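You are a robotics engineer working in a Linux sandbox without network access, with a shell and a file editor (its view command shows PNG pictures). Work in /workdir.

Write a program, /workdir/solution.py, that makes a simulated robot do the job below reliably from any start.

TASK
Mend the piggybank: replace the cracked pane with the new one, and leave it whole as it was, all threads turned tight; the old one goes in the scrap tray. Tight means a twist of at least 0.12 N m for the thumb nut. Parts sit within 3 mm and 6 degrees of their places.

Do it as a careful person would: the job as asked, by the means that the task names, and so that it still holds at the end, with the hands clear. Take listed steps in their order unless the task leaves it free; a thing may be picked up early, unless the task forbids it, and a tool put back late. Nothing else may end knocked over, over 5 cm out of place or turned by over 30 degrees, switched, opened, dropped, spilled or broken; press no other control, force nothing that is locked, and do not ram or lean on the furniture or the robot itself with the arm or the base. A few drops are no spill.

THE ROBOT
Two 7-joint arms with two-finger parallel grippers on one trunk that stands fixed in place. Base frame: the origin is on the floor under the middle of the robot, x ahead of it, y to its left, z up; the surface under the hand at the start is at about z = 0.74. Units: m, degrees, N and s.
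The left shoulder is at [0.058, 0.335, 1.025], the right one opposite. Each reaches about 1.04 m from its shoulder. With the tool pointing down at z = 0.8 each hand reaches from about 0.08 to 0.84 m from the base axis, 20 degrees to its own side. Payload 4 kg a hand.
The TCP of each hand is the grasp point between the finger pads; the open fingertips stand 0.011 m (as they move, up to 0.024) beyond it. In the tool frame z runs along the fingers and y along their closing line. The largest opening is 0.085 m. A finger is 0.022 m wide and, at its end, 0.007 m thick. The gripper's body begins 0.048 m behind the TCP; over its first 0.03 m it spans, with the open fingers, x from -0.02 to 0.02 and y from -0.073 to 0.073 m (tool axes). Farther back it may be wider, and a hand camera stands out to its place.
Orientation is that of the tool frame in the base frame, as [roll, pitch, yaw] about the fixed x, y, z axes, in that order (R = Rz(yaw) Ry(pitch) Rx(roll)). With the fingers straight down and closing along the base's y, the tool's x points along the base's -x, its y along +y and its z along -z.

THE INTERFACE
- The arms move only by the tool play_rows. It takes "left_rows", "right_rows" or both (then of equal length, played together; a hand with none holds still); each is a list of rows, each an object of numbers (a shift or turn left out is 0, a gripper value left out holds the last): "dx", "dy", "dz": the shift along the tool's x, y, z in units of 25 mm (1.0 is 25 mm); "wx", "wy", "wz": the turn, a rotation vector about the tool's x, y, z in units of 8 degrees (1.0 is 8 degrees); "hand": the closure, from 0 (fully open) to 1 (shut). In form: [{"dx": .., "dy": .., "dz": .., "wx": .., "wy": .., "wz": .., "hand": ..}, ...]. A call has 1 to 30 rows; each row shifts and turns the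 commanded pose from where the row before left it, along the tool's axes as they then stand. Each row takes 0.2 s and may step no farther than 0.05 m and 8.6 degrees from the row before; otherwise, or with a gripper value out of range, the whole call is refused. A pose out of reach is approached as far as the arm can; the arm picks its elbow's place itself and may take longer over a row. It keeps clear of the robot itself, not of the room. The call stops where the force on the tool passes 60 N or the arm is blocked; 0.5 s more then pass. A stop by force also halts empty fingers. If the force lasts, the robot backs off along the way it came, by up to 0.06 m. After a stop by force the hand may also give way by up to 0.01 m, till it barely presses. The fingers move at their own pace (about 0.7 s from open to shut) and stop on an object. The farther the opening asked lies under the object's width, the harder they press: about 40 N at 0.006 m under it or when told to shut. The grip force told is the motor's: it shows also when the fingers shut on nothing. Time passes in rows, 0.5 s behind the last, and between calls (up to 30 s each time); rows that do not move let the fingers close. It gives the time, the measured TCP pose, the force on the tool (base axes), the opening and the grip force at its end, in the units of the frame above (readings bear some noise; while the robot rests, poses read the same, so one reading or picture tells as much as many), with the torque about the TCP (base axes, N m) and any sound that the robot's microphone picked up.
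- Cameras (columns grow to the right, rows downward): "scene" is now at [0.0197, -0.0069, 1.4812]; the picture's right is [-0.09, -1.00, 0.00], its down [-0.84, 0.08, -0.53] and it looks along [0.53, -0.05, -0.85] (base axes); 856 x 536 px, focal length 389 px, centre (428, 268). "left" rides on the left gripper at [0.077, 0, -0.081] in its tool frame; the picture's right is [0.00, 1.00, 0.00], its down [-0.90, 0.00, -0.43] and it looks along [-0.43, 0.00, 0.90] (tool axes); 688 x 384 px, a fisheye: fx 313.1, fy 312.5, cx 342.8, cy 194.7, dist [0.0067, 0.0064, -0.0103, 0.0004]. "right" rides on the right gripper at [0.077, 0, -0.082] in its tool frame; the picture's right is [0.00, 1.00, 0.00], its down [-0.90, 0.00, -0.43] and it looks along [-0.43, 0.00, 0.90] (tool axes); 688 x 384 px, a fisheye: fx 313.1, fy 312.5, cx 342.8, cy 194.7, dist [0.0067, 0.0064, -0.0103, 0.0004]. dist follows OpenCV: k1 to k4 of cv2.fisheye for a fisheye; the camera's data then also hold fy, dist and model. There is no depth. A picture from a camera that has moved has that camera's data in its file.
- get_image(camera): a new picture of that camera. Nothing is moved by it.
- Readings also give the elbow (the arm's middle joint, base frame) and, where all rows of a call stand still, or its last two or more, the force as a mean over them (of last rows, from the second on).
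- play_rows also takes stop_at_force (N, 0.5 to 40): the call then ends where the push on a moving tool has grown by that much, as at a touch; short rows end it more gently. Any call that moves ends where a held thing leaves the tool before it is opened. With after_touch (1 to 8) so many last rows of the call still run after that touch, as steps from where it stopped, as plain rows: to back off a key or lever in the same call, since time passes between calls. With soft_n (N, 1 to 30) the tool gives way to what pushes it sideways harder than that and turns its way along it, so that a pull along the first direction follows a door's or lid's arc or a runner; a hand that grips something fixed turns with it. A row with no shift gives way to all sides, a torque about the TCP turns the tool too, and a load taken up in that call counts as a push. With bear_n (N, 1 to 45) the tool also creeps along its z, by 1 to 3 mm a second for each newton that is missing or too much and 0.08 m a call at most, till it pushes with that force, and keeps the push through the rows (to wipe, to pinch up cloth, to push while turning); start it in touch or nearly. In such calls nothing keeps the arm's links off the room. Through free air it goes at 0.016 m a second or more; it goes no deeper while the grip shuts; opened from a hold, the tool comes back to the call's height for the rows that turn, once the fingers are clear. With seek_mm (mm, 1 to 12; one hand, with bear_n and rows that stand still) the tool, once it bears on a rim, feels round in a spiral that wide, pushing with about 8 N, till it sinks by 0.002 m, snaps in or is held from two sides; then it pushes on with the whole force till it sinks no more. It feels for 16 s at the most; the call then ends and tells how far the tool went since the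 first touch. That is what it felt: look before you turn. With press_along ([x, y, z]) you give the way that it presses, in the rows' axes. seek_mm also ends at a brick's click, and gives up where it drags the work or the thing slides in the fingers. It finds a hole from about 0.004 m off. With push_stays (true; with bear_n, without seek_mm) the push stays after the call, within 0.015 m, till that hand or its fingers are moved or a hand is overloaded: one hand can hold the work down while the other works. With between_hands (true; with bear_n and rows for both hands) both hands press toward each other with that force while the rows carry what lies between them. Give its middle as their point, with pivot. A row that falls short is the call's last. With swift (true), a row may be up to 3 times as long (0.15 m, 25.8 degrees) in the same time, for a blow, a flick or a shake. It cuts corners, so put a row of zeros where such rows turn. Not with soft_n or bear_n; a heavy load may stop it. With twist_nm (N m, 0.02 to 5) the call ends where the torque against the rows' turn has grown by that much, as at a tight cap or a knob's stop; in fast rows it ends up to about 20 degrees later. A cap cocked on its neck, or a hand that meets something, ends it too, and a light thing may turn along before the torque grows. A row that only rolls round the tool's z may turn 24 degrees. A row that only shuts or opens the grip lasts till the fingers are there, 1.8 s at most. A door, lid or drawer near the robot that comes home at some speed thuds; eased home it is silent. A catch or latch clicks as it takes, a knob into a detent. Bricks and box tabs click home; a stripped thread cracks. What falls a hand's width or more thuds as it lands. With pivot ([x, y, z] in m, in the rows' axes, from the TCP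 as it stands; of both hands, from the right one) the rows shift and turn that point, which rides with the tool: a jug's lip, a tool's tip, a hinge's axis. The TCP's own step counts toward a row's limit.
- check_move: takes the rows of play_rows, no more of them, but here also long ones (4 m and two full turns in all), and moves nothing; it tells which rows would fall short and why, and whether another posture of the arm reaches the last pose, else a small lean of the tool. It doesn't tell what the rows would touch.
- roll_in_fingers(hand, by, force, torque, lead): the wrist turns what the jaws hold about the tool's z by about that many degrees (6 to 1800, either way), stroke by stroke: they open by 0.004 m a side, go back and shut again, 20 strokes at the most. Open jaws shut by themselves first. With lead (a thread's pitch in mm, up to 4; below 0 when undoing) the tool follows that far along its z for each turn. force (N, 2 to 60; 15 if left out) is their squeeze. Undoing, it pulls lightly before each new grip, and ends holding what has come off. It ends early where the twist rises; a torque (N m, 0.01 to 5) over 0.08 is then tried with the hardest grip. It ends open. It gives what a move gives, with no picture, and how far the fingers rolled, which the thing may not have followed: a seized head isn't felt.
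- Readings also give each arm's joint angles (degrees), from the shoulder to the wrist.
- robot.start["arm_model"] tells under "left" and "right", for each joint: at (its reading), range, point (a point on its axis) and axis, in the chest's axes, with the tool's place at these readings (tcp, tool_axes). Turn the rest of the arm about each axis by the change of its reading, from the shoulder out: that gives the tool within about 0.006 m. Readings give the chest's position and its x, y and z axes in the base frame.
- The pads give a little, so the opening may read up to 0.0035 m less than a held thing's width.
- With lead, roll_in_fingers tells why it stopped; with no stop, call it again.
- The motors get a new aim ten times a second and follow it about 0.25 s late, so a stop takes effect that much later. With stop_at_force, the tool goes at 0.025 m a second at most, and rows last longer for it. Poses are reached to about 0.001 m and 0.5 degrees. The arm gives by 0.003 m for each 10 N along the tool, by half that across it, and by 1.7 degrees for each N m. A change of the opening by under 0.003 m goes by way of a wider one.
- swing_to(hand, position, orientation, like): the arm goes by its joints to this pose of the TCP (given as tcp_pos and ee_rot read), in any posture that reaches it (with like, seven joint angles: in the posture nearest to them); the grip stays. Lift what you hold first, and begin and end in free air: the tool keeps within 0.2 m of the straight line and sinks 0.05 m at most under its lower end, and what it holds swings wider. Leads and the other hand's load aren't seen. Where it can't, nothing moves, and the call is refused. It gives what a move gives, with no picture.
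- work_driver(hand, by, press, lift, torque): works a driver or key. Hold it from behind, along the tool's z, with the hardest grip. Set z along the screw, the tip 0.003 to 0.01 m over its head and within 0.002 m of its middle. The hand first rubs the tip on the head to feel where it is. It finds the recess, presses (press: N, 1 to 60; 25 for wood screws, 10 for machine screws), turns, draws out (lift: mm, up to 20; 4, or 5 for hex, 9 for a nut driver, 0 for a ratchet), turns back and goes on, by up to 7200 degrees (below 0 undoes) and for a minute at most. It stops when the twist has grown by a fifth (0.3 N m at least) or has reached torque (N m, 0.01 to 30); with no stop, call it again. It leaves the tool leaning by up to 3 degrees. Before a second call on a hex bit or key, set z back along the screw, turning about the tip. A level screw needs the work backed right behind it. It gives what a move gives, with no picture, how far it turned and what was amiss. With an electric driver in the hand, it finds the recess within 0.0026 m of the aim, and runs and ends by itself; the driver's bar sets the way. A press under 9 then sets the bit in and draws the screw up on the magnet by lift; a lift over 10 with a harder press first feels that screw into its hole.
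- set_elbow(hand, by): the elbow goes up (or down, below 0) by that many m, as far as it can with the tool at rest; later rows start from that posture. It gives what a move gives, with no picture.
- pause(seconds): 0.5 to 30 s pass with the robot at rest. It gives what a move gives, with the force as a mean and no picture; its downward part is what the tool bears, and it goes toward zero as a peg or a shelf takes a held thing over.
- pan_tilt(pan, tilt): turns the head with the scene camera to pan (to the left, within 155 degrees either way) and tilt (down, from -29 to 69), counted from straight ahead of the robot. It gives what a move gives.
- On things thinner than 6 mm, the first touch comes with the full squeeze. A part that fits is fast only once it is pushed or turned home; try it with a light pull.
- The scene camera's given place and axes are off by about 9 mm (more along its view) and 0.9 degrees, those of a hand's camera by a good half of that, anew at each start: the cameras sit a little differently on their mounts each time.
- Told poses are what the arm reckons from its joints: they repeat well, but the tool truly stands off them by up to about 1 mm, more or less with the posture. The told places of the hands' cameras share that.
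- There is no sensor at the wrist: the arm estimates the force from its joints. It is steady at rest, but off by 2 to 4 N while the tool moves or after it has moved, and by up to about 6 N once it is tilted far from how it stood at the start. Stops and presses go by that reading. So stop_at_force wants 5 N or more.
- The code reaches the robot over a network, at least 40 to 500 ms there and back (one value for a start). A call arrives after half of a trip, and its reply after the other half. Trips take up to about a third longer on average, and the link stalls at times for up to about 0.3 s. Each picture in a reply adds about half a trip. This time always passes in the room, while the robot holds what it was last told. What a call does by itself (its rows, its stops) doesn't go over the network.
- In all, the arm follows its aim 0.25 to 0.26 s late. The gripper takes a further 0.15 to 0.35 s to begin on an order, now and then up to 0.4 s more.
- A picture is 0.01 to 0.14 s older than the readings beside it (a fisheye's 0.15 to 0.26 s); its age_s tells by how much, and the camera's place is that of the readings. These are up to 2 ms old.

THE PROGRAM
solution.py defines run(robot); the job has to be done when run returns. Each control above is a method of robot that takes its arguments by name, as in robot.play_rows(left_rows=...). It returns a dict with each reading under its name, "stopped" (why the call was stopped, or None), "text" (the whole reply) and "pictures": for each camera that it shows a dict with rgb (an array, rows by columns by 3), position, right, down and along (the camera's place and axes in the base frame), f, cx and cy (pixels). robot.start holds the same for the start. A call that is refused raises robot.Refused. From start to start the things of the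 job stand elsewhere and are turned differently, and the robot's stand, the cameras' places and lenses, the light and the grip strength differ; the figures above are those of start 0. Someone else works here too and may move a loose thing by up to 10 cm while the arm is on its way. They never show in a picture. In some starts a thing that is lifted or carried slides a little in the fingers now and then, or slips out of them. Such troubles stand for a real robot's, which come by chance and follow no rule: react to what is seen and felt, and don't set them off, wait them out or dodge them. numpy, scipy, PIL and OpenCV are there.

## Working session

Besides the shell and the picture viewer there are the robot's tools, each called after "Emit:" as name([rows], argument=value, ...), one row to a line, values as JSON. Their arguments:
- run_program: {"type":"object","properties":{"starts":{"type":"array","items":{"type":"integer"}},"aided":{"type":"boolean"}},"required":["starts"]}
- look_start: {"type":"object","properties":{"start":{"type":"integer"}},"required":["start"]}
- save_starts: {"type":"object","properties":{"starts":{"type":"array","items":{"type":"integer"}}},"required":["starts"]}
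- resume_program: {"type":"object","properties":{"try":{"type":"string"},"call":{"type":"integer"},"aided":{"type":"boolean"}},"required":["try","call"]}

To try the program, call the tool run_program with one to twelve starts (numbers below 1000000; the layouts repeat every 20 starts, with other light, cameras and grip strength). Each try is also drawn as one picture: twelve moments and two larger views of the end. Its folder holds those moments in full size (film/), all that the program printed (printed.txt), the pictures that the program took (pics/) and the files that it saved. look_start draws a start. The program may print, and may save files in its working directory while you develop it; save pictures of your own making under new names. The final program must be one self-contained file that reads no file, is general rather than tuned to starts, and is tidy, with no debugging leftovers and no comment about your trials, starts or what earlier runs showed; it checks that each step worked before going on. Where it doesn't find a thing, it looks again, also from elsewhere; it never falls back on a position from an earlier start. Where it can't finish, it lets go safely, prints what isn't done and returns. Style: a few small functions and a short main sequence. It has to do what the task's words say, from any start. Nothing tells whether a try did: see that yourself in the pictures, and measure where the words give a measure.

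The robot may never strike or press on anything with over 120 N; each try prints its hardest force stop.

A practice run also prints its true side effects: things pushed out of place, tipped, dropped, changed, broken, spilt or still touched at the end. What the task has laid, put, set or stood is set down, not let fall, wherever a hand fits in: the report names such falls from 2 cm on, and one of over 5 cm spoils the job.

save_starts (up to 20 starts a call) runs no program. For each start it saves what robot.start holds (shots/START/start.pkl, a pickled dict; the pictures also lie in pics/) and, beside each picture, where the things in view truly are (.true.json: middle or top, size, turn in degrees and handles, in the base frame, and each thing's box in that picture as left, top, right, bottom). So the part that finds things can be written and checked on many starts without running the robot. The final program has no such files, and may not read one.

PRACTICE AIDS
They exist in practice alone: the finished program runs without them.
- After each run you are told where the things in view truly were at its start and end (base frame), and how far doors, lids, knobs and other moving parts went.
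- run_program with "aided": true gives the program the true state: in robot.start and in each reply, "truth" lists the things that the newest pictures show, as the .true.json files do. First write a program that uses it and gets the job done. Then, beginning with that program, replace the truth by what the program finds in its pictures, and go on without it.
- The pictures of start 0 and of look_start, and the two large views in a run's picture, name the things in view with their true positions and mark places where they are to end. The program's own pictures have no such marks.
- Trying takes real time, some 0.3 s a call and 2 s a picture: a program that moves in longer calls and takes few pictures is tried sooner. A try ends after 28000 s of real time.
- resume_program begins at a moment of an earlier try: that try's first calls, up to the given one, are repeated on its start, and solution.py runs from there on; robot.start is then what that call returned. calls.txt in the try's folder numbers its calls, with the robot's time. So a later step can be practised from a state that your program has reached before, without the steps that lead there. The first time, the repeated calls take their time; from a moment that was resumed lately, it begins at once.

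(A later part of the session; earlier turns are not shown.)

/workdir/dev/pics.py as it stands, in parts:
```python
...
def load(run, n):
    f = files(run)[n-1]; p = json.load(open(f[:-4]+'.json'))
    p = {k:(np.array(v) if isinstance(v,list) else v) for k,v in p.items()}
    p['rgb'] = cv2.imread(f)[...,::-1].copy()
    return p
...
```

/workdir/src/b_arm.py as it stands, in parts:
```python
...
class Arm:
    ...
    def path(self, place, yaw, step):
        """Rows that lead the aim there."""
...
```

View /workdir/view/m.png

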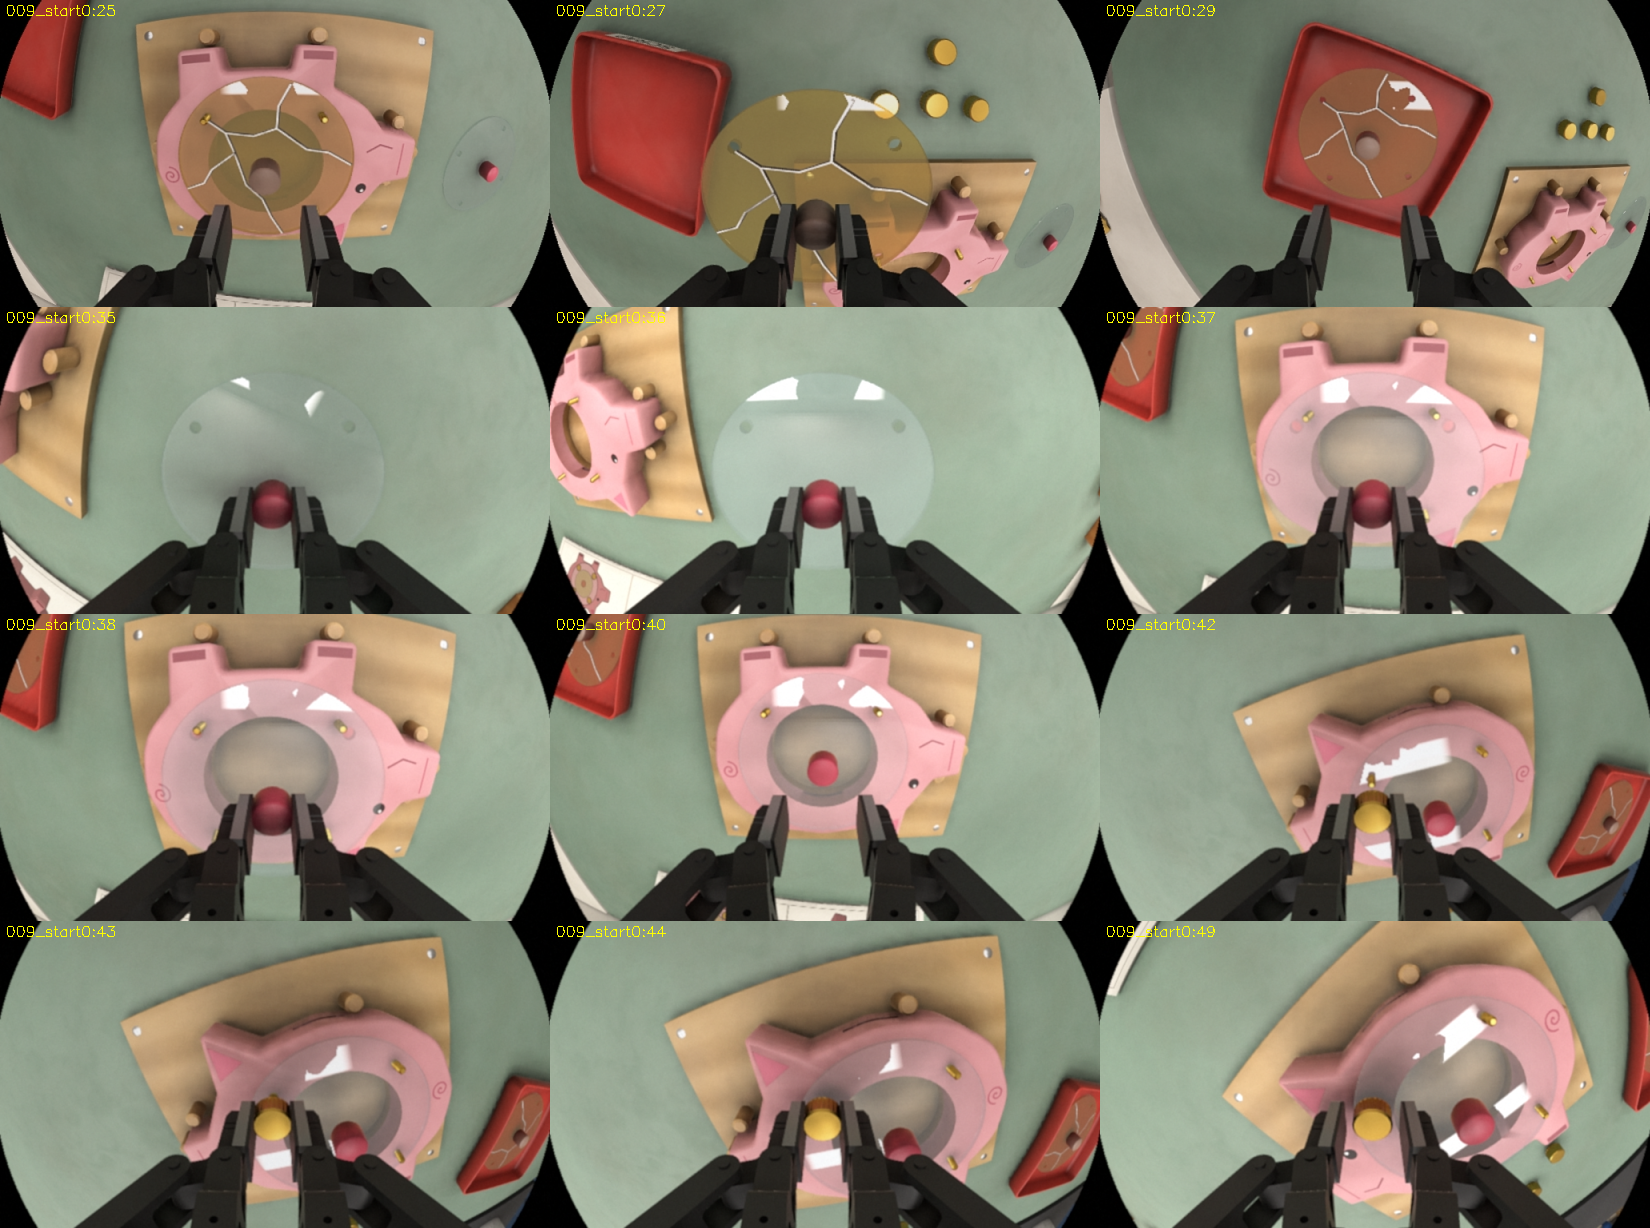

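```bash
cd /workdir && cp -r src dev/src_v1 && cat > src/a_vision.py <<'EOF'
"""Mend the piggy bank: undo the four thumb nuts, scrap the cracked pane, fit the new one and
turn the nuts tight again.

Lengths are in m, in the base frame; yaws are in degrees, the angles of rings in radians.
"""
from collections import namedtuple
from itertools import chain

import cv2
import numpy as np
from scipy.optimize import least_squares
from scipy.spatial import ConvexHull
from scipy.spatial.transform import Rotation

TABLE = 0.74
TRAY_FLOOR, TRAY_RIM, TRAY_SIDE = TABLE + 0.004, TABLE + 0.028, 0.165
SEAT = TABLE + 0.045            # the pig's side, on which the pane rests
PANE_TOP = SEAT + 0.004
THREAD_START = SEAT + 0.0088    # the foot of a nut that rests on the point of its stud
STUD_TIP = SEAT + 0.012
STUD_CIRCLE = 0.054
PITCH = 0.0008
UP = np.array([0.0, 0.0, 1.0])


class Failed(Exception):
    """A step did not work."""


def require(condition, trouble):
    if not condition:
        raise Failed(trouble)


def at(place, z):
    return np.array([place[0], place[1], z])


def apart(a, b):
    return float(np.hypot(a[0] - b[0], a[1] - b[1]))


# ---------------------------------------------------------------- seeing

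def cylinder(radius, low, high):
    around = np.linspace(0, 2 * np.pi, 36, endpoint=False)
    return np.array([[radius * np.cos(a), radius * np.sin(a), z] for z in (low, high) for a in around])


def lying_nut(yaw):
    """A nut on its side, which a hand of that yaw grips across its diameter."""
    points = Rotation.from_euler('yz', [90, yaw], degrees=True).apply(cylinder(0.01, -0.006, 0.006))
    return NUT._replace(points=points + 0.01 * UP, yaw=yaw)


# A thing to look for: its corners relative to its foot, how much brightness counts beside colour
# at its outline, and the change per mm (as a logarithm) that makes an edge.
Part = namedtuple('Part', 'points shade edge yaw', defaults=(0.3, 0.06, None))
NUT = Part(cylinder(0.01, 0.0038, 0.0143))
NUT_POSES = [NUT] + [lying_nut(yaw) for yaw in range(0, 180, 15)]
BORE = Part(cylinder(0.0025, 0.015, 0.015), shade=1.0, edge=0.2)
STUD = Part(cylinder(0.0024, 0.0003, 0.0113), shade=0.2)
KNOB = Part(cylinder(0.0098, 0.0053, 0.0233), edge=0.05)
HOLE = Part(cylinder(0.003, 0.003, 0.003), shade=1.0, edge=0.03)


class Ring(namedtuple('Ring', 'centre angle')):
    """Four places on the stud circle: of the studs, of their nuts or of a pane's holes."""

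    def place(self, k, z):
        a = self.angle + k * np.pi / 2
        return at(self.centre, z) + STUD_CIRCLE * np.array([np.cos(a), np.sin(a), 0])

    @staticmethod
    def through(places):
        """The ring that best fits two or more places, given by their numbers."""
        seen = np.array([complex(*p[:2]) for p in places.values()])
        model = STUD_CIRCLE * 1j ** np.array(list(places))
        angle = np.angle(np.vdot(model - model.mean(), seen - seen.mean()))
        centre = seen.mean() - model.mean() * np.exp(1j * angle)
        return Ring(np.array([centre.real, centre.imag]), angle)


class View:
    """A picture with its camera, corrected by a shift and a turn of the camera on its mount."""

    def __init__(self, picture, mount=np.zeros(6)):
        told = np.column_stack([picture['right'], picture['down'], picture['along']])
        self.picture, self.rgb = picture, np.float32(picture['rgb'])
        self.eye = picture['position'] + told @ mount[:3]
        self.axes = told @ Rotation.from_rotvec(mount[3:]).as_matrix()

    def pixels(self, points):
        pic = self.picture
        x, y, z = np.moveaxis((points - self.eye) @ self.axes, -1, 0)
        if 'dist' in pic:
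            off_axis = np.hypot(x, y) + 1e-9
            angle = np.arctan2(off_axis, z)
            scale = angle * np.polyval([*pic['dist'][::-1], 1], angle ** 2) / off_axis
        else:
            scale = 1 / np.maximum(z, 1e-3)
        return pic['cx'] + pic['f'] * x * scale, pic['cy'] + pic.get('fy', pic['f']) * y * scale

    def onto(self, points, z):
        """Where the points seem to lie on the level plane at z."""
        rays = points - self.eye
        return (self.eye + rays * (z - self.eye[2]) / rays[..., 2:])[..., :2]

    def plan(self, centre, cells, cell):
        """The picture laid on the level plane through centre; rows run along x, columns along y."""
        u, v = self.pixels(centre + np.pad(grid(cells, cell), ((0, 0), (0, 0), (0, 1))))
        return cv2.remap(self.rgb, np.float32(u), np.float32(v), cv2.INTER_LINEAR)


def grid(cells, cell):
    steps = np.arange(-cells, cells + 1) * cell
    return np.stack(np.meshgrid(steps, steps, indexing='ij'), -1)


def doubled(direction):
    """Complex directions as pairs of numbers, in which opposite directions are the same."""
    return np.float32(np.stack([(direction ** 2).real, (direction ** 2).imag], -1))


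def outline(corners, cell):
    """The normals along the hull of the corners, weighted to a sum of 1."""
    sides = ConvexHull(corners).equations
    outside = grid(int(np.abs(corners).max() / cell) + 5, cell) @ sides[:, :2].T + sides[:, 2]
    weight = np.exp(-0.5 * (outside.max(-1) / (1.5 * cell)) ** 2)
    return doubled(sides[outside.argmax(-1), :2] @ [1, 1j] * np.sqrt(weight / weight.sum()))


def match_map(view, foot, part, reach, cell):
    """How well (up to 1) the picture's edges fit the part's outline, for each place round foot."""
    middle = foot + part.points[:, 2].mean() * UP
    normals = outline(view.onto(foot + part.points, middle[2]) - foot[:2], cell)
    plan = view.plan(middle, round(reach / cell) + len(normals) // 2, cell)
    colour = cv2.GaussianBlur(np.log(plan + 6), (0, 0), 0.0004 / cell)
    colour -= (1 - part.shade) * colour.mean(-1, keepdims=True)
    slope = np.stack(np.gradient(colour, cell * 1000, axis=(0, 1)), -1) @ [1, 1j]
    edges = doubled(slope).sum(2) / ((abs(slope) ** 2).sum(2, keepdims=True) + part.edge ** 2)
    return cv2.matchTemplate(np.float32(edges), normals, cv2.TM_CCORR)


def find(view, foot, part, reach, least=0.55, cell=0.0003):
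    """Where the part's foot is, within reach of the given place and at its height; or None."""
    match = match_map(view, foot, part, reach, cell)
    i, j = np.unravel_index(match.argmax(), match.shape)
    if match[i, j] < least or min(i, j) == 0 or max(i, j) == len(match) - 1:
        return None
    between = [(a - c) / (2 * (a - 2 * b + c) - 1e-9) for a, b, c in (match[i - 1:i + 2, j], match[i, j - 1:j + 2])]
    return foot + at((np.add((i, j), between) - len(match) // 2) * cell, 0)


def find_anyhow(views, guess, parts, reach, avoid=(), cell=0.001):
    """The foot and the part that fit all views best, at any height; or None."""
    places = guess[:2] + grid(round(reach / cell), cell)
    allowed = np.all([np.linalg.norm(places - p[:2], axis=-1) > 0.012 for p in avoid], axis=0)
    best = 0.4, None
    for z in np.arange(TABLE, STUD_TIP + 0.005, 0.005):
        for part in parts:
            match = np.mean([match_map(view, at(guess, z), part, reach, cell) for view in views], axis=0) * allowed
            if match.max() > best[0]:
                best = match.max(), (at(places[np.unravel_index(match.argmax(), match.shape)], z), part)
    return best[1]


def search_ring(view, foot, part, reach, cell=0.0006):
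    """The best ring of four such parts, turned any way, with its centre within reach of foot."""
    match = match_map(view, foot, part, reach + STUD_CIRCLE + 2 * cell, cell)
    match = cv2.dilate(np.maximum(match, 0), np.ones((3, 3))) ** 2
    shifts = grid(round(reach / cell), cell)
    edge, best = (len(match) - len(shifts)) // 2, (-1, None)
    for angle in np.radians(np.arange(0, 90, 1.0)):
        corners = (np.rint(Ring((0, 0), angle).place(k, 0)[:2] / cell).astype(int) + edge for k in range(4))
        total = sum(match[i:i + len(shifts), j:j + len(shifts)] for i, j in corners)
        if total.max() > best[0]:
            best = total.max(), Ring(foot[:2] + shifts[np.unravel_index(total.argmax(), total.shape)], angle)
    return best[1]


def find_each(view, ring, z, part, reach, **how):
    """The parts that show near the ring's places, by their numbers."""
    places = {k: find(view, ring.place(k, z), part, reach, **how) for k in range(4)}
    return {k: p for k, p in places.items() if p is not None}


def find_ring(view, ring, z, part, count, reach=0.005):
    """The ring as at least so many parts near its places show it, without strays; or None."""
    places = find_each(view, ring, z, part, reach, least=0.45)
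    while len(places) >= count:
        ring = Ring.through(places)
        miss = {k: apart(p, ring.place(k, 0)) for k, p in places.items()}
        if max(miss.values()) < 0.001:
            return ring
        del places[max(miss, key=miss.get)]
    return None


def calibrate(pictures, ring):
    """The camera's error on its mount and the ring of nuts, from pictures of the four nuts."""
    level = PANE_TOP + NUT.points[:, 2].mean()
    guess = np.r_[np.zeros(6), ring.centre, ring.angle]

    def misses(x):
        views, ring = [View(p, x[:6]) for p in pictures], Ring(x[6:8], x[8])
        off = [views[i].onto(views[i].eye + views[i].axes @ ray, level) - ring.place(k, 0)[:2] for i, k, ray in sights]
        return np.r_[np.ravel(off) * 1000, x[:6] * 20]

    for reach, cell, least in ((0.02, 0.0006, 0.4), (0.004, 0.0003, 0.55), (0.002, 0.0003, 0.65)):
        views = [View(p, guess[:6]) for p in pictures]
        sights = [(i, k, (at(p, level) - view.eye) @ view.axes) for i, view in enumerate(views) for k, p in
                  find_each(view, Ring(guess[6:8], guess[8]), PANE_TOP, NUT, reach, least=least, cell=cell).items()]
        require(len(sights) >= 2 * len(pictures), 'the four nuts were not made out')
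        guess = least_squares(misses, guess, loss='cauchy', f_scale=2000 * cell, x_scale=0.001).x
    require(misses(guess)[:-6].std() < 0.5, 'the pictures of the nuts do not agree')
    return guess[:6], Ring(guess[6:8], guess[8])


class Overview:
    """The colours that a view shows on a level plane over the table, relative to the table's own."""

    def __init__(self, view, z, cell=0.002):
        centre, cells = np.array([0.5, 0, z]), round(0.6 / cell)
        rgb = cv2.GaussianBlur(view.plan(centre, cells, cell), (0, 0), 0.7)
        self.places, self.cell = centre[:2] + grid(cells, cell), cell
        (red, yellow), light = np.moveaxis(-np.diff(np.log(rgb + 6)), -1, 0), rgb.max(-1)
        green = (red < -0.05) & (light > 60)
        if not green.any():
            green = light >= 0
        self.red, self.yellow = red - np.median(red[green]), yellow - np.median(yellow[green])
        self.lit = light > 0.45 * np.median(light[green])

    def distance(self, place):
        return np.linalg.norm(self.places - place[:2], axis=-1)

    def blobs(self, mask, least, most):
        """The middles of the mask's patches with an area in that range."""
        _, _, stats, middles = cv2.connectedComponentsWithStats(np.uint8(mask & self.lit))
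        return [self.places[0, 0] + m[::-1] * self.cell for s, m in zip(stats[1:], middles[1:])
                if least < s[cv2.CC_STAT_AREA] * self.cell ** 2 < most]

    def pigs(self):
        """The middle of the pig's window: a yellowish disc with pink round it."""
        pink = (self.red > 0.35) & (self.red < 0.9) & (self.yellow < 0.05) & self.lit
        amber = (self.red > 0.2) & (self.yellow > 0.12) & self.lit
        distance = np.linalg.norm(grid(round(0.08 / self.cell), self.cell), axis=-1)
        cover = [cv2.filter2D(np.float32(mask), -1, np.float32(zone / zone.sum())) for mask, zone in
                 ((pink, (distance > 0.066) & (distance < 0.078)), (amber, distance < 0.062))]
        fit = cover[0] * cover[1]
        return [self.places[np.unravel_index(fit.argmax(), fit.shape)]] if fit.max() > 0.2 else []

    def trays(self):
        """The middle of the red square, whatever lies in it; a part of it may be hidden."""
        vote = np.float32(np.where(self.red > 0.7, 1, -1) * self.lit)
        points, best = grid(round(0.85 * TRAY_SIDE / self.cell), self.cell), (0.4, [])
        for angle in np.radians(np.arange(0, 90, 3.0)):
            c, s = np.cos(angle), np.sin(angle)
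            out = np.abs(points @ [[c, -s], [s, c]]).max(-1) - TRAY_SIDE / 2
            shape = np.float32(np.where(abs(out) < 0.016, -np.sign(out), 0))
            fit = cv2.filter2D(vote, -1, shape / np.abs(shape).sum(), borderType=cv2.BORDER_CONSTANT)
            if fit.max() > best[0]:
                best = fit.max(), [self.places[fit > fit.max() - 0.01].mean(0)]
        return best[1]

    def knobs(self):
        """Small crimson things."""
        return self.blobs((self.red > 1.0) & (self.yellow < -0.15), 1.5e-4, 1.5e-3)

    def nuts(self):
        """Small brass things."""
        return self.blobs((self.red > 0.15) & (self.yellow > 0.55), 1.2e-4, 1.2e-3)

    def bare(self, room):
        """The places with that much bare table round them; the clear pane is told by its knob."""
        table = self.lit & (np.abs(self.red) < 0.12) & (np.abs(self.yellow) < 0.12)
        for knob in self.knobs():
            table &= self.distance(knob) > 0.075
        return list(self.places[cv2.distanceTransform(np.uint8(table), cv2.DIST_L2, 5) * self.cell > room])
EOF
cat > dev/t12.py <<'EOF'
import sys, pickle, glob, json, time, re
sys.path.insert(0,'src'); sys.path.insert(0,'dev')
from a_vision import *
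import pics as P
np.set_printoptions(precision=0, suppress=True, linewidth=200)
for s in range(20):
    st=pickle.load(open(f'shots/{s}/start.pkl','rb'))
    T={t['name']:np.array(t.get('centre',t.get('top'))) for t in json.load(open(f'shots/{s}/pics/000_scene.true.json'))['things']}
    v=View(st['pictures']['scene']); t0=time.time()
    o=Overview(v,TABLE+0.014); tr=o.trays(); kn=o.knobs(); nu=o.nuts()
    f=lambda ps,n: [(p-T[n][:2])*1000 for p in ps]
    k=o.distance(T['new pane'])<0.04; i=np.argsort(-o.red[k])[40]
    print(s,'tray',f(tr,'scrap tray'),'knobs',f(kn,'new pane'),'red %.2f yel %.2f'%(o.red[k][i],np.median(o.yellow[k][o.red[k]>=o.red[k][i]])),'nuts',len(nu),'%.1f'%(time.time()-t0))
EOF
python3 dev/t12.py
```

```text
0 tray [array([ 22., -14.])] knobs [] red 0.80 yel -0.25 nuts 3 0.3
1 tray [array([ 8., -9.])] knobs [] red 0.78 yel -0.26 nuts 3 0.3
2 tray [array([16.,  1.])] knobs [] red 0.84 yel -0.26 nuts 4 0.3
3 tray [array([ 1., 17.])] knobs [] red 0.82 yel -0.26 nuts 4 0.3
4 tray [array([-7.,  3.])] knobs [] red 0.84 yel -0.25 nuts 4 0.3
5 tray [array([28.,  5.])] knobs [] red 0.79 yel -0.26 nuts 2 0.3
6 tray [array([-7.,  7.])] knobs [] red 0.82 yel -0.26 nuts 4 0.3
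7 tray [array([-12.,  17.])] knobs [] red 0.78 yel -0.23 nuts 3 0.3
8 tray [array([10., 15.])] knobs [] red 0.81 yel -0.25 nuts 4 0.3
9 tray [array([-16.,  -6.])] knobs [] red 0.80 yel -0.26 nuts 4 0.3
10 tray [array([ 14., -12.])] knobs [] red 0.84 yel -0.27 nuts 5 0.3
11 tray [array([17.,  3.])] knobs [] red 0.81 yel -0.25 nuts 4 0.3
12 tray [array([-14., -17.])] knobs [] red 0.78 yel -0.25 nuts 4 0.3
13 tray [array([-19., -16.])] knobs [] red 0.75 yel -0.24 nuts 4 0.3
14 tray [array([ 15., -11.])] knobs [] red 0.83 yel -0.26 nuts 4 0.3
15 tray [array([-1.,  3.])] knobs [] red 0.86 yel -0.26 nuts 4 0.3
16 tray [array([28.,  0.])] knobs [] red 0.82 yel -0.26 nuts 4 0.3
17 tray [array([-6.,  5.])] knobs [] red 0.78 yel -0.25 nuts 4 0.3
18 tray [array([ 8., -4.])] knobs [] red 0.80 yel -0.25 nuts 4 0.4
19 tray [array([21.,  0.])] knobs [] red 0.75 yel -0.22 nuts 3 0.3
```

```bash
cd /workdir && cat src/a_vision.py
```

```text
"""Mend the piggy bank: undo the four thumb nuts, scrap the cracked pane, fit the new one and
turn the nuts tight again.

Lengths are in m, in the base frame; yaws are in degrees, the angles of rings in radians.
"""
from collections import namedtuple
from itertools import chain

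import cv2
import numpy as np
from scipy.optimize import least_squares
from scipy.spatial import ConvexHull
from scipy.spatial.transform import Rotation

TABLE = 0.74
TRAY_FLOOR, TRAY_RIM, TRAY_SIDE = TABLE + 0.004, TABLE + 0.028, 0.165
SEAT = TABLE + 0.045            # the pig's side, on which the pane rests
PANE_TOP = SEAT + 0.004
THREAD_START = SEAT + 0.0088    # the foot of a nut that rests on the point of its stud
STUD_TIP = SEAT + 0.012
STUD_CIRCLE = 0.054
PITCH = 0.0008
UP = np.array([0.0, 0.0, 1.0])


class Failed(Exception):
    """A step did not work."""


def require(condition, trouble):
    if not condition:
        raise Failed(trouble)


def at(place, z):
    return np.array([place[0], place[1], z])


def apart(a, b):
    return float(np.hypot(a[0] - b[0], a[1] - b[1]))


# ---------------------------------------------------------------- seeing

def cylinder(radius, low, high):
    around = np.linspace(0, 2 * np.pi, 36, endpoint=False)
    return np.array([[radius * np.cos(a), radius * np.sin(a), z] for z in (low, high) for a in around])


def lying_nut(yaw):
    """A nut on its side, which a hand of that yaw grips across its diameter."""
    points = Rotation.from_euler('yz', [90, yaw], degrees=True).apply(cylinder(0.01, -0.006, 0.006))
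    return NUT._replace(points=points + 0.01 * UP, yaw=yaw)


# A thing to look for: its corners relative to its foot, how much brightness counts beside colour
# at its outline, and the change per mm (as a logarithm) that makes an edge.
Part = namedtuple('Part', 'points shade edge yaw', defaults=(0.3, 0.06, None))
NUT = Part(cylinder(0.01, 0.0038, 0.0143))
NUT_POSES = [NUT] + [lying_nut(yaw) for yaw in range(0, 180, 15)]
BORE = Part(cylinder(0.0025, 0.015, 0.015), shade=1.0, edge=0.2)
STUD = Part(cylinder(0.0024, 0.0003, 0.0113), shade=0.2)
KNOB = Part(cylinder(0.0098, 0.0053, 0.0233), edge=0.05)
HOLE = Part(cylinder(0.003, 0.003, 0.003), shade=1.0, edge=0.03)


class Ring(namedtuple('Ring', 'centre angle')):
    """Four places on the stud circle: of the studs, of their nuts or of a pane's holes."""

    def place(self, k, z):
        a = self.angle + k * np.pi / 2
        return at(self.centre, z) + STUD_CIRCLE * np.array([np.cos(a), np.sin(a), 0])

    @staticmethod
    def through(places):
        """The ring that best fits two or more places, given by their numbers."""
        seen = np.array([complex(*p[:2]) for p in places.values()])
        model = STUD_CIRCLE * 1j ** np.array(list(places))
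        angle = np.angle(np.vdot(model - model.mean(), seen - seen.mean()))
        centre = seen.mean() - model.mean() * np.exp(1j * angle)
        return Ring(np.array([centre.real, centre.imag]), angle)


class View:
    """A picture with its camera, corrected by a shift and a turn of the camera on its mount."""

    def __init__(self, picture, mount=np.zeros(6)):
        told = np.column_stack([picture['right'], picture['down'], picture['along']])
        self.picture, self.rgb = picture, np.float32(picture['rgb'])
        self.eye = picture['position'] + told @ mount[:3]
        self.axes = told @ Rotation.from_rotvec(mount[3:]).as_matrix()

    def pixels(self, points):
        pic = self.picture
        x, y, z = np.moveaxis((points - self.eye) @ self.axes, -1, 0)
        if 'dist' in pic:
            off_axis = np.hypot(x, y) + 1e-9
            angle = np.arctan2(off_axis, z)
            scale = angle * np.polyval([*pic['dist'][::-1], 1], angle ** 2) / off_axis
        else:
            scale = 1 / np.maximum(z, 1e-3)
        return pic['cx'] + pic['f'] * x * scale, pic['cy'] + pic.get('fy', pic['f']) * y * scale

    def onto(self, points, z):
        """Where the points seem to lie on the level plane at z."""
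        rays = points - self.eye
        return (self.eye + rays * (z - self.eye[2]) / rays[..., 2:])[..., :2]

    def plan(self, centre, cells, cell):
        """The picture laid on the level plane through centre; rows run along x, columns along y."""
        u, v = self.pixels(centre + np.pad(grid(cells, cell), ((0, 0), (0, 0), (0, 1))))
        return cv2.remap(self.rgb, np.float32(u), np.float32(v), cv2.INTER_LINEAR)


def grid(cells, cell):
    steps = np.arange(-cells, cells + 1) * cell
    return np.stack(np.meshgrid(steps, steps, indexing='ij'), -1)


def doubled(direction):
    """Complex directions as pairs of numbers, in which opposite directions are the same."""
    return np.float32(np.stack([(direction ** 2).real, (direction ** 2).imag], -1))


def outline(corners, cell):
    """The normals along the hull of the corners, weighted to a sum of 1."""
    sides = ConvexHull(corners).equations
    outside = grid(int(np.abs(corners).max() / cell) + 5, cell) @ sides[:, :2].T + sides[:, 2]
    weight = np.exp(-0.5 * (outside.max(-1) / (1.5 * cell)) ** 2)
    return doubled(sides[outside.argmax(-1), :2] @ [1, 1j] * np.sqrt(weight / weight.sum()))


def match_map(view, foot, part, reach, cell):
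    """How well (up to 1) the picture's edges fit the part's outline, for each place round foot."""
    middle = foot + part.points[:, 2].mean() * UP
    normals = outline(view.onto(foot + part.points, middle[2]) - foot[:2], cell)
    plan = view.plan(middle, round(reach / cell) + len(normals) // 2, cell)
    colour = cv2.GaussianBlur(np.log(plan + 6), (0, 0), 0.0004 / cell)
    colour -= (1 - part.shade) * colour.mean(-1, keepdims=True)
    slope = np.stack(np.gradient(colour, cell * 1000, axis=(0, 1)), -1) @ [1, 1j]
    edges = doubled(slope).sum(2) / ((abs(slope) ** 2).sum(2, keepdims=True) + part.edge ** 2)
    return cv2.matchTemplate(np.float32(edges), normals, cv2.TM_CCORR)


def find(view, foot, part, reach, least=0.55, cell=0.0003):
    """Where the part's foot is, within reach of the given place and at its height; or None."""
    match = match_map(view, foot, part, reach, cell)
    i, j = np.unravel_index(match.argmax(), match.shape)
    if match[i, j] < least or min(i, j) == 0 or max(i, j) == len(match) - 1:
        return None
    between = [(a - c) / (2 * (a - 2 * b + c) - 1e-9) for a, b, c in (match[i - 1:i + 2, j], match[i, j - 1:j + 2])]
    return foot + at((np.add((i, j), between) - len(match) // 2) * cell, 0)


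def find_anyhow(views, guess, parts, reach, avoid=(), cell=0.001):
    """The foot and the part that fit all views best, at any height; or None."""
    places = guess[:2] + grid(round(reach / cell), cell)
    allowed = np.all([np.linalg.norm(places - p[:2], axis=-1) > 0.012 for p in avoid], axis=0)
    best = 0.4, None
    for z in np.arange(TABLE, STUD_TIP + 0.005, 0.005):
        for part in parts:
            match = np.mean([match_map(view, at(guess, z), part, reach, cell) for view in views], axis=0) * allowed
            if match.max() > best[0]:
                best = match.max(), (at(places[np.unravel_index(match.argmax(), match.shape)], z), part)
    return best[1]


def search_ring(view, foot, part, reach, cell=0.0006):
    """The best ring of four such parts, turned any way, with its centre within reach of foot."""
    match = match_map(view, foot, part, reach + STUD_CIRCLE + 2 * cell, cell)
    match = cv2.dilate(np.maximum(match, 0), np.ones((3, 3))) ** 2
    shifts = grid(round(reach / cell), cell)
    edge, best = (len(match) - len(shifts)) // 2, (-1, None)
    for angle in np.radians(np.arange(0, 90, 1.0)):
        corners = (np.rint(Ring((0, 0), angle).place(k, 0)[:2] / cell).astype(int) + edge for k in range(4))
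        total = sum(match[i:i + len(shifts), j:j + len(shifts)] for i, j in corners)
        if total.max() > best[0]:
            best = total.max(), Ring(foot[:2] + shifts[np.unravel_index(total.argmax(), total.shape)], angle)
    return best[1]


def find_each(view, ring, z, part, reach, **how):
    """The parts that show near the ring's places, by their numbers."""
    places = {k: find(view, ring.place(k, z), part, reach, **how) for k in range(4)}
    return {k: p for k, p in places.items() if p is not None}


def find_ring(view, ring, z, part, count, reach=0.005):
    """The ring as at least so many parts near its places show it, without strays; or None."""
    places = find_each(view, ring, z, part, reach, least=0.45)
    while len(places) >= count:
        ring = Ring.through(places)
        miss = {k: apart(p, ring.place(k, 0)) for k, p in places.items()}
        if max(miss.values()) < 0.001:
            return ring
        del places[max(miss, key=miss.get)]
    return None


def calibrate(pictures, ring):
    """The camera's error on its mount and the ring of nuts, from pictures of the four nuts."""
    level = PANE_TOP + NUT.points[:, 2].mean()
    guess = np.r_[np.zeros(6), ring.centre, ring.angle]

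    def misses(x):
        views, ring = [View(p, x[:6]) for p in pictures], Ring(x[6:8], x[8])
        off = [views[i].onto(views[i].eye + views[i].axes @ ray, level) - ring.place(k, 0)[:2] for i, k, ray in sights]
        return np.r_[np.ravel(off) * 1000, x[:6] * 20]

    for reach, cell, least in ((0.02, 0.0006, 0.4), (0.004, 0.0003, 0.55), (0.002, 0.0003, 0.65)):
        views = [View(p, guess[:6]) for p in pictures]
        sights = [(i, k, (at(p, level) - view.eye) @ view.axes) for i, view in enumerate(views) for k, p in
                  find_each(view, Ring(guess[6:8], guess[8]), PANE_TOP, NUT, reach, least=least, cell=cell).items()]
        require(len(sights) >= 2 * len(pictures), 'the four nuts were not made out')
        guess = least_squares(misses, guess, loss='cauchy', f_scale=2000 * cell, x_scale=0.001).x
    require(misses(guess)[:-6].std() < 0.5, 'the pictures of the nuts do not agree')
    return guess[:6], Ring(guess[6:8], guess[8])


class Overview:
    """The colours that a view shows on a level plane over the table, relative to the table's own."""

    def __init__(self, view, z, cell=0.002):
        centre, cells = np.array([0.5, 0, z]), round(0.6 / cell)
        rgb = cv2.GaussianBlur(view.plan(centre, cells, cell), (0, 0), 0.7)
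        self.places, self.cell = centre[:2] + grid(cells, cell), cell
        (red, yellow), light = np.moveaxis(-np.diff(np.log(rgb + 6)), -1, 0), rgb.max(-1)
        green = (red < -0.05) & (light > 60)
        if not green.any():
            green = light >= 0
        self.red, self.yellow = red - np.median(red[green]), yellow - np.median(yellow[green])
        self.lit = light > 0.45 * np.median(light[green])

    def distance(self, place):
        return np.linalg.norm(self.places - place[:2], axis=-1)

    def blobs(self, mask, least, most):
        """The middles of the mask's patches with an area in that range."""
        _, _, stats, middles = cv2.connectedComponentsWithStats(np.uint8(mask & self.lit))
        return [self.places[0, 0] + m[::-1] * self.cell for s, m in zip(stats[1:], middles[1:])
                if least < s[cv2.CC_STAT_AREA] * self.cell ** 2 < most]

    def pigs(self):
        """The middle of the pig's window: a yellowish disc with pink round it."""
        pink = (self.red > 0.35) & (self.red < 0.9) & (self.yellow < 0.05) & self.lit
        amber = (self.red > 0.2) & (self.yellow > 0.12) & self.lit
        distance = np.linalg.norm(grid(round(0.08 / self.cell), self.cell), axis=-1)
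        cover = [cv2.filter2D(np.float32(mask), -1, np.float32(zone / zone.sum())) for mask, zone in
                 ((pink, (distance > 0.066) & (distance < 0.078)), (amber, distance < 0.062))]
        fit = cover[0] * cover[1]
        return [self.places[np.unravel_index(fit.argmax(), fit.shape)]] if fit.max() > 0.2 else []

    def trays(self):
        """The middle of the red square, whatever lies in it; a part of it may be hidden."""
        vote = np.float32(np.where(self.red > 0.7, 1, -1) * self.lit)
        points, best = grid(round(0.85 * TRAY_SIDE / self.cell), self.cell), (0.4, [])
        for angle in np.radians(np.arange(0, 90, 3.0)):
            c, s = np.cos(angle), np.sin(angle)
            out = np.abs(points @ [[c, -s], [s, c]]).max(-1) - TRAY_SIDE / 2
            shape = np.float32(np.where(abs(out) < 0.016, -np.sign(out), 0))
            fit = cv2.filter2D(vote, -1, shape / np.abs(shape).sum(), borderType=cv2.BORDER_CONSTANT)
            if fit.max() > best[0]:
                best = fit.max(), [self.places[fit > fit.max() - 0.01].mean(0)]
        return best[1]

    def knobs(self):
        """Small crimson things."""
        return self.blobs((self.red > 1.0) & (self.yellow < -0.15), 1.5e-4, 1.5e-3)

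    def nuts(self):
        """Small brass things."""
        return self.blobs((self.red > 0.15) & (self.yellow > 0.55), 1.2e-4, 1.2e-3)

    def bare(self, room):
        """The places with that much bare table round them; the clear pane is told by its knob."""
        table = self.lit & (np.abs(self.red) < 0.12) & (np.abs(self.yellow) < 0.12)
        for knob in self.knobs():
            table &= self.distance(knob) > 0.075
        return list(self.places[cv2.distanceTransform(np.uint8(table), cv2.DIST_L2, 5) * self.cell > room])
```

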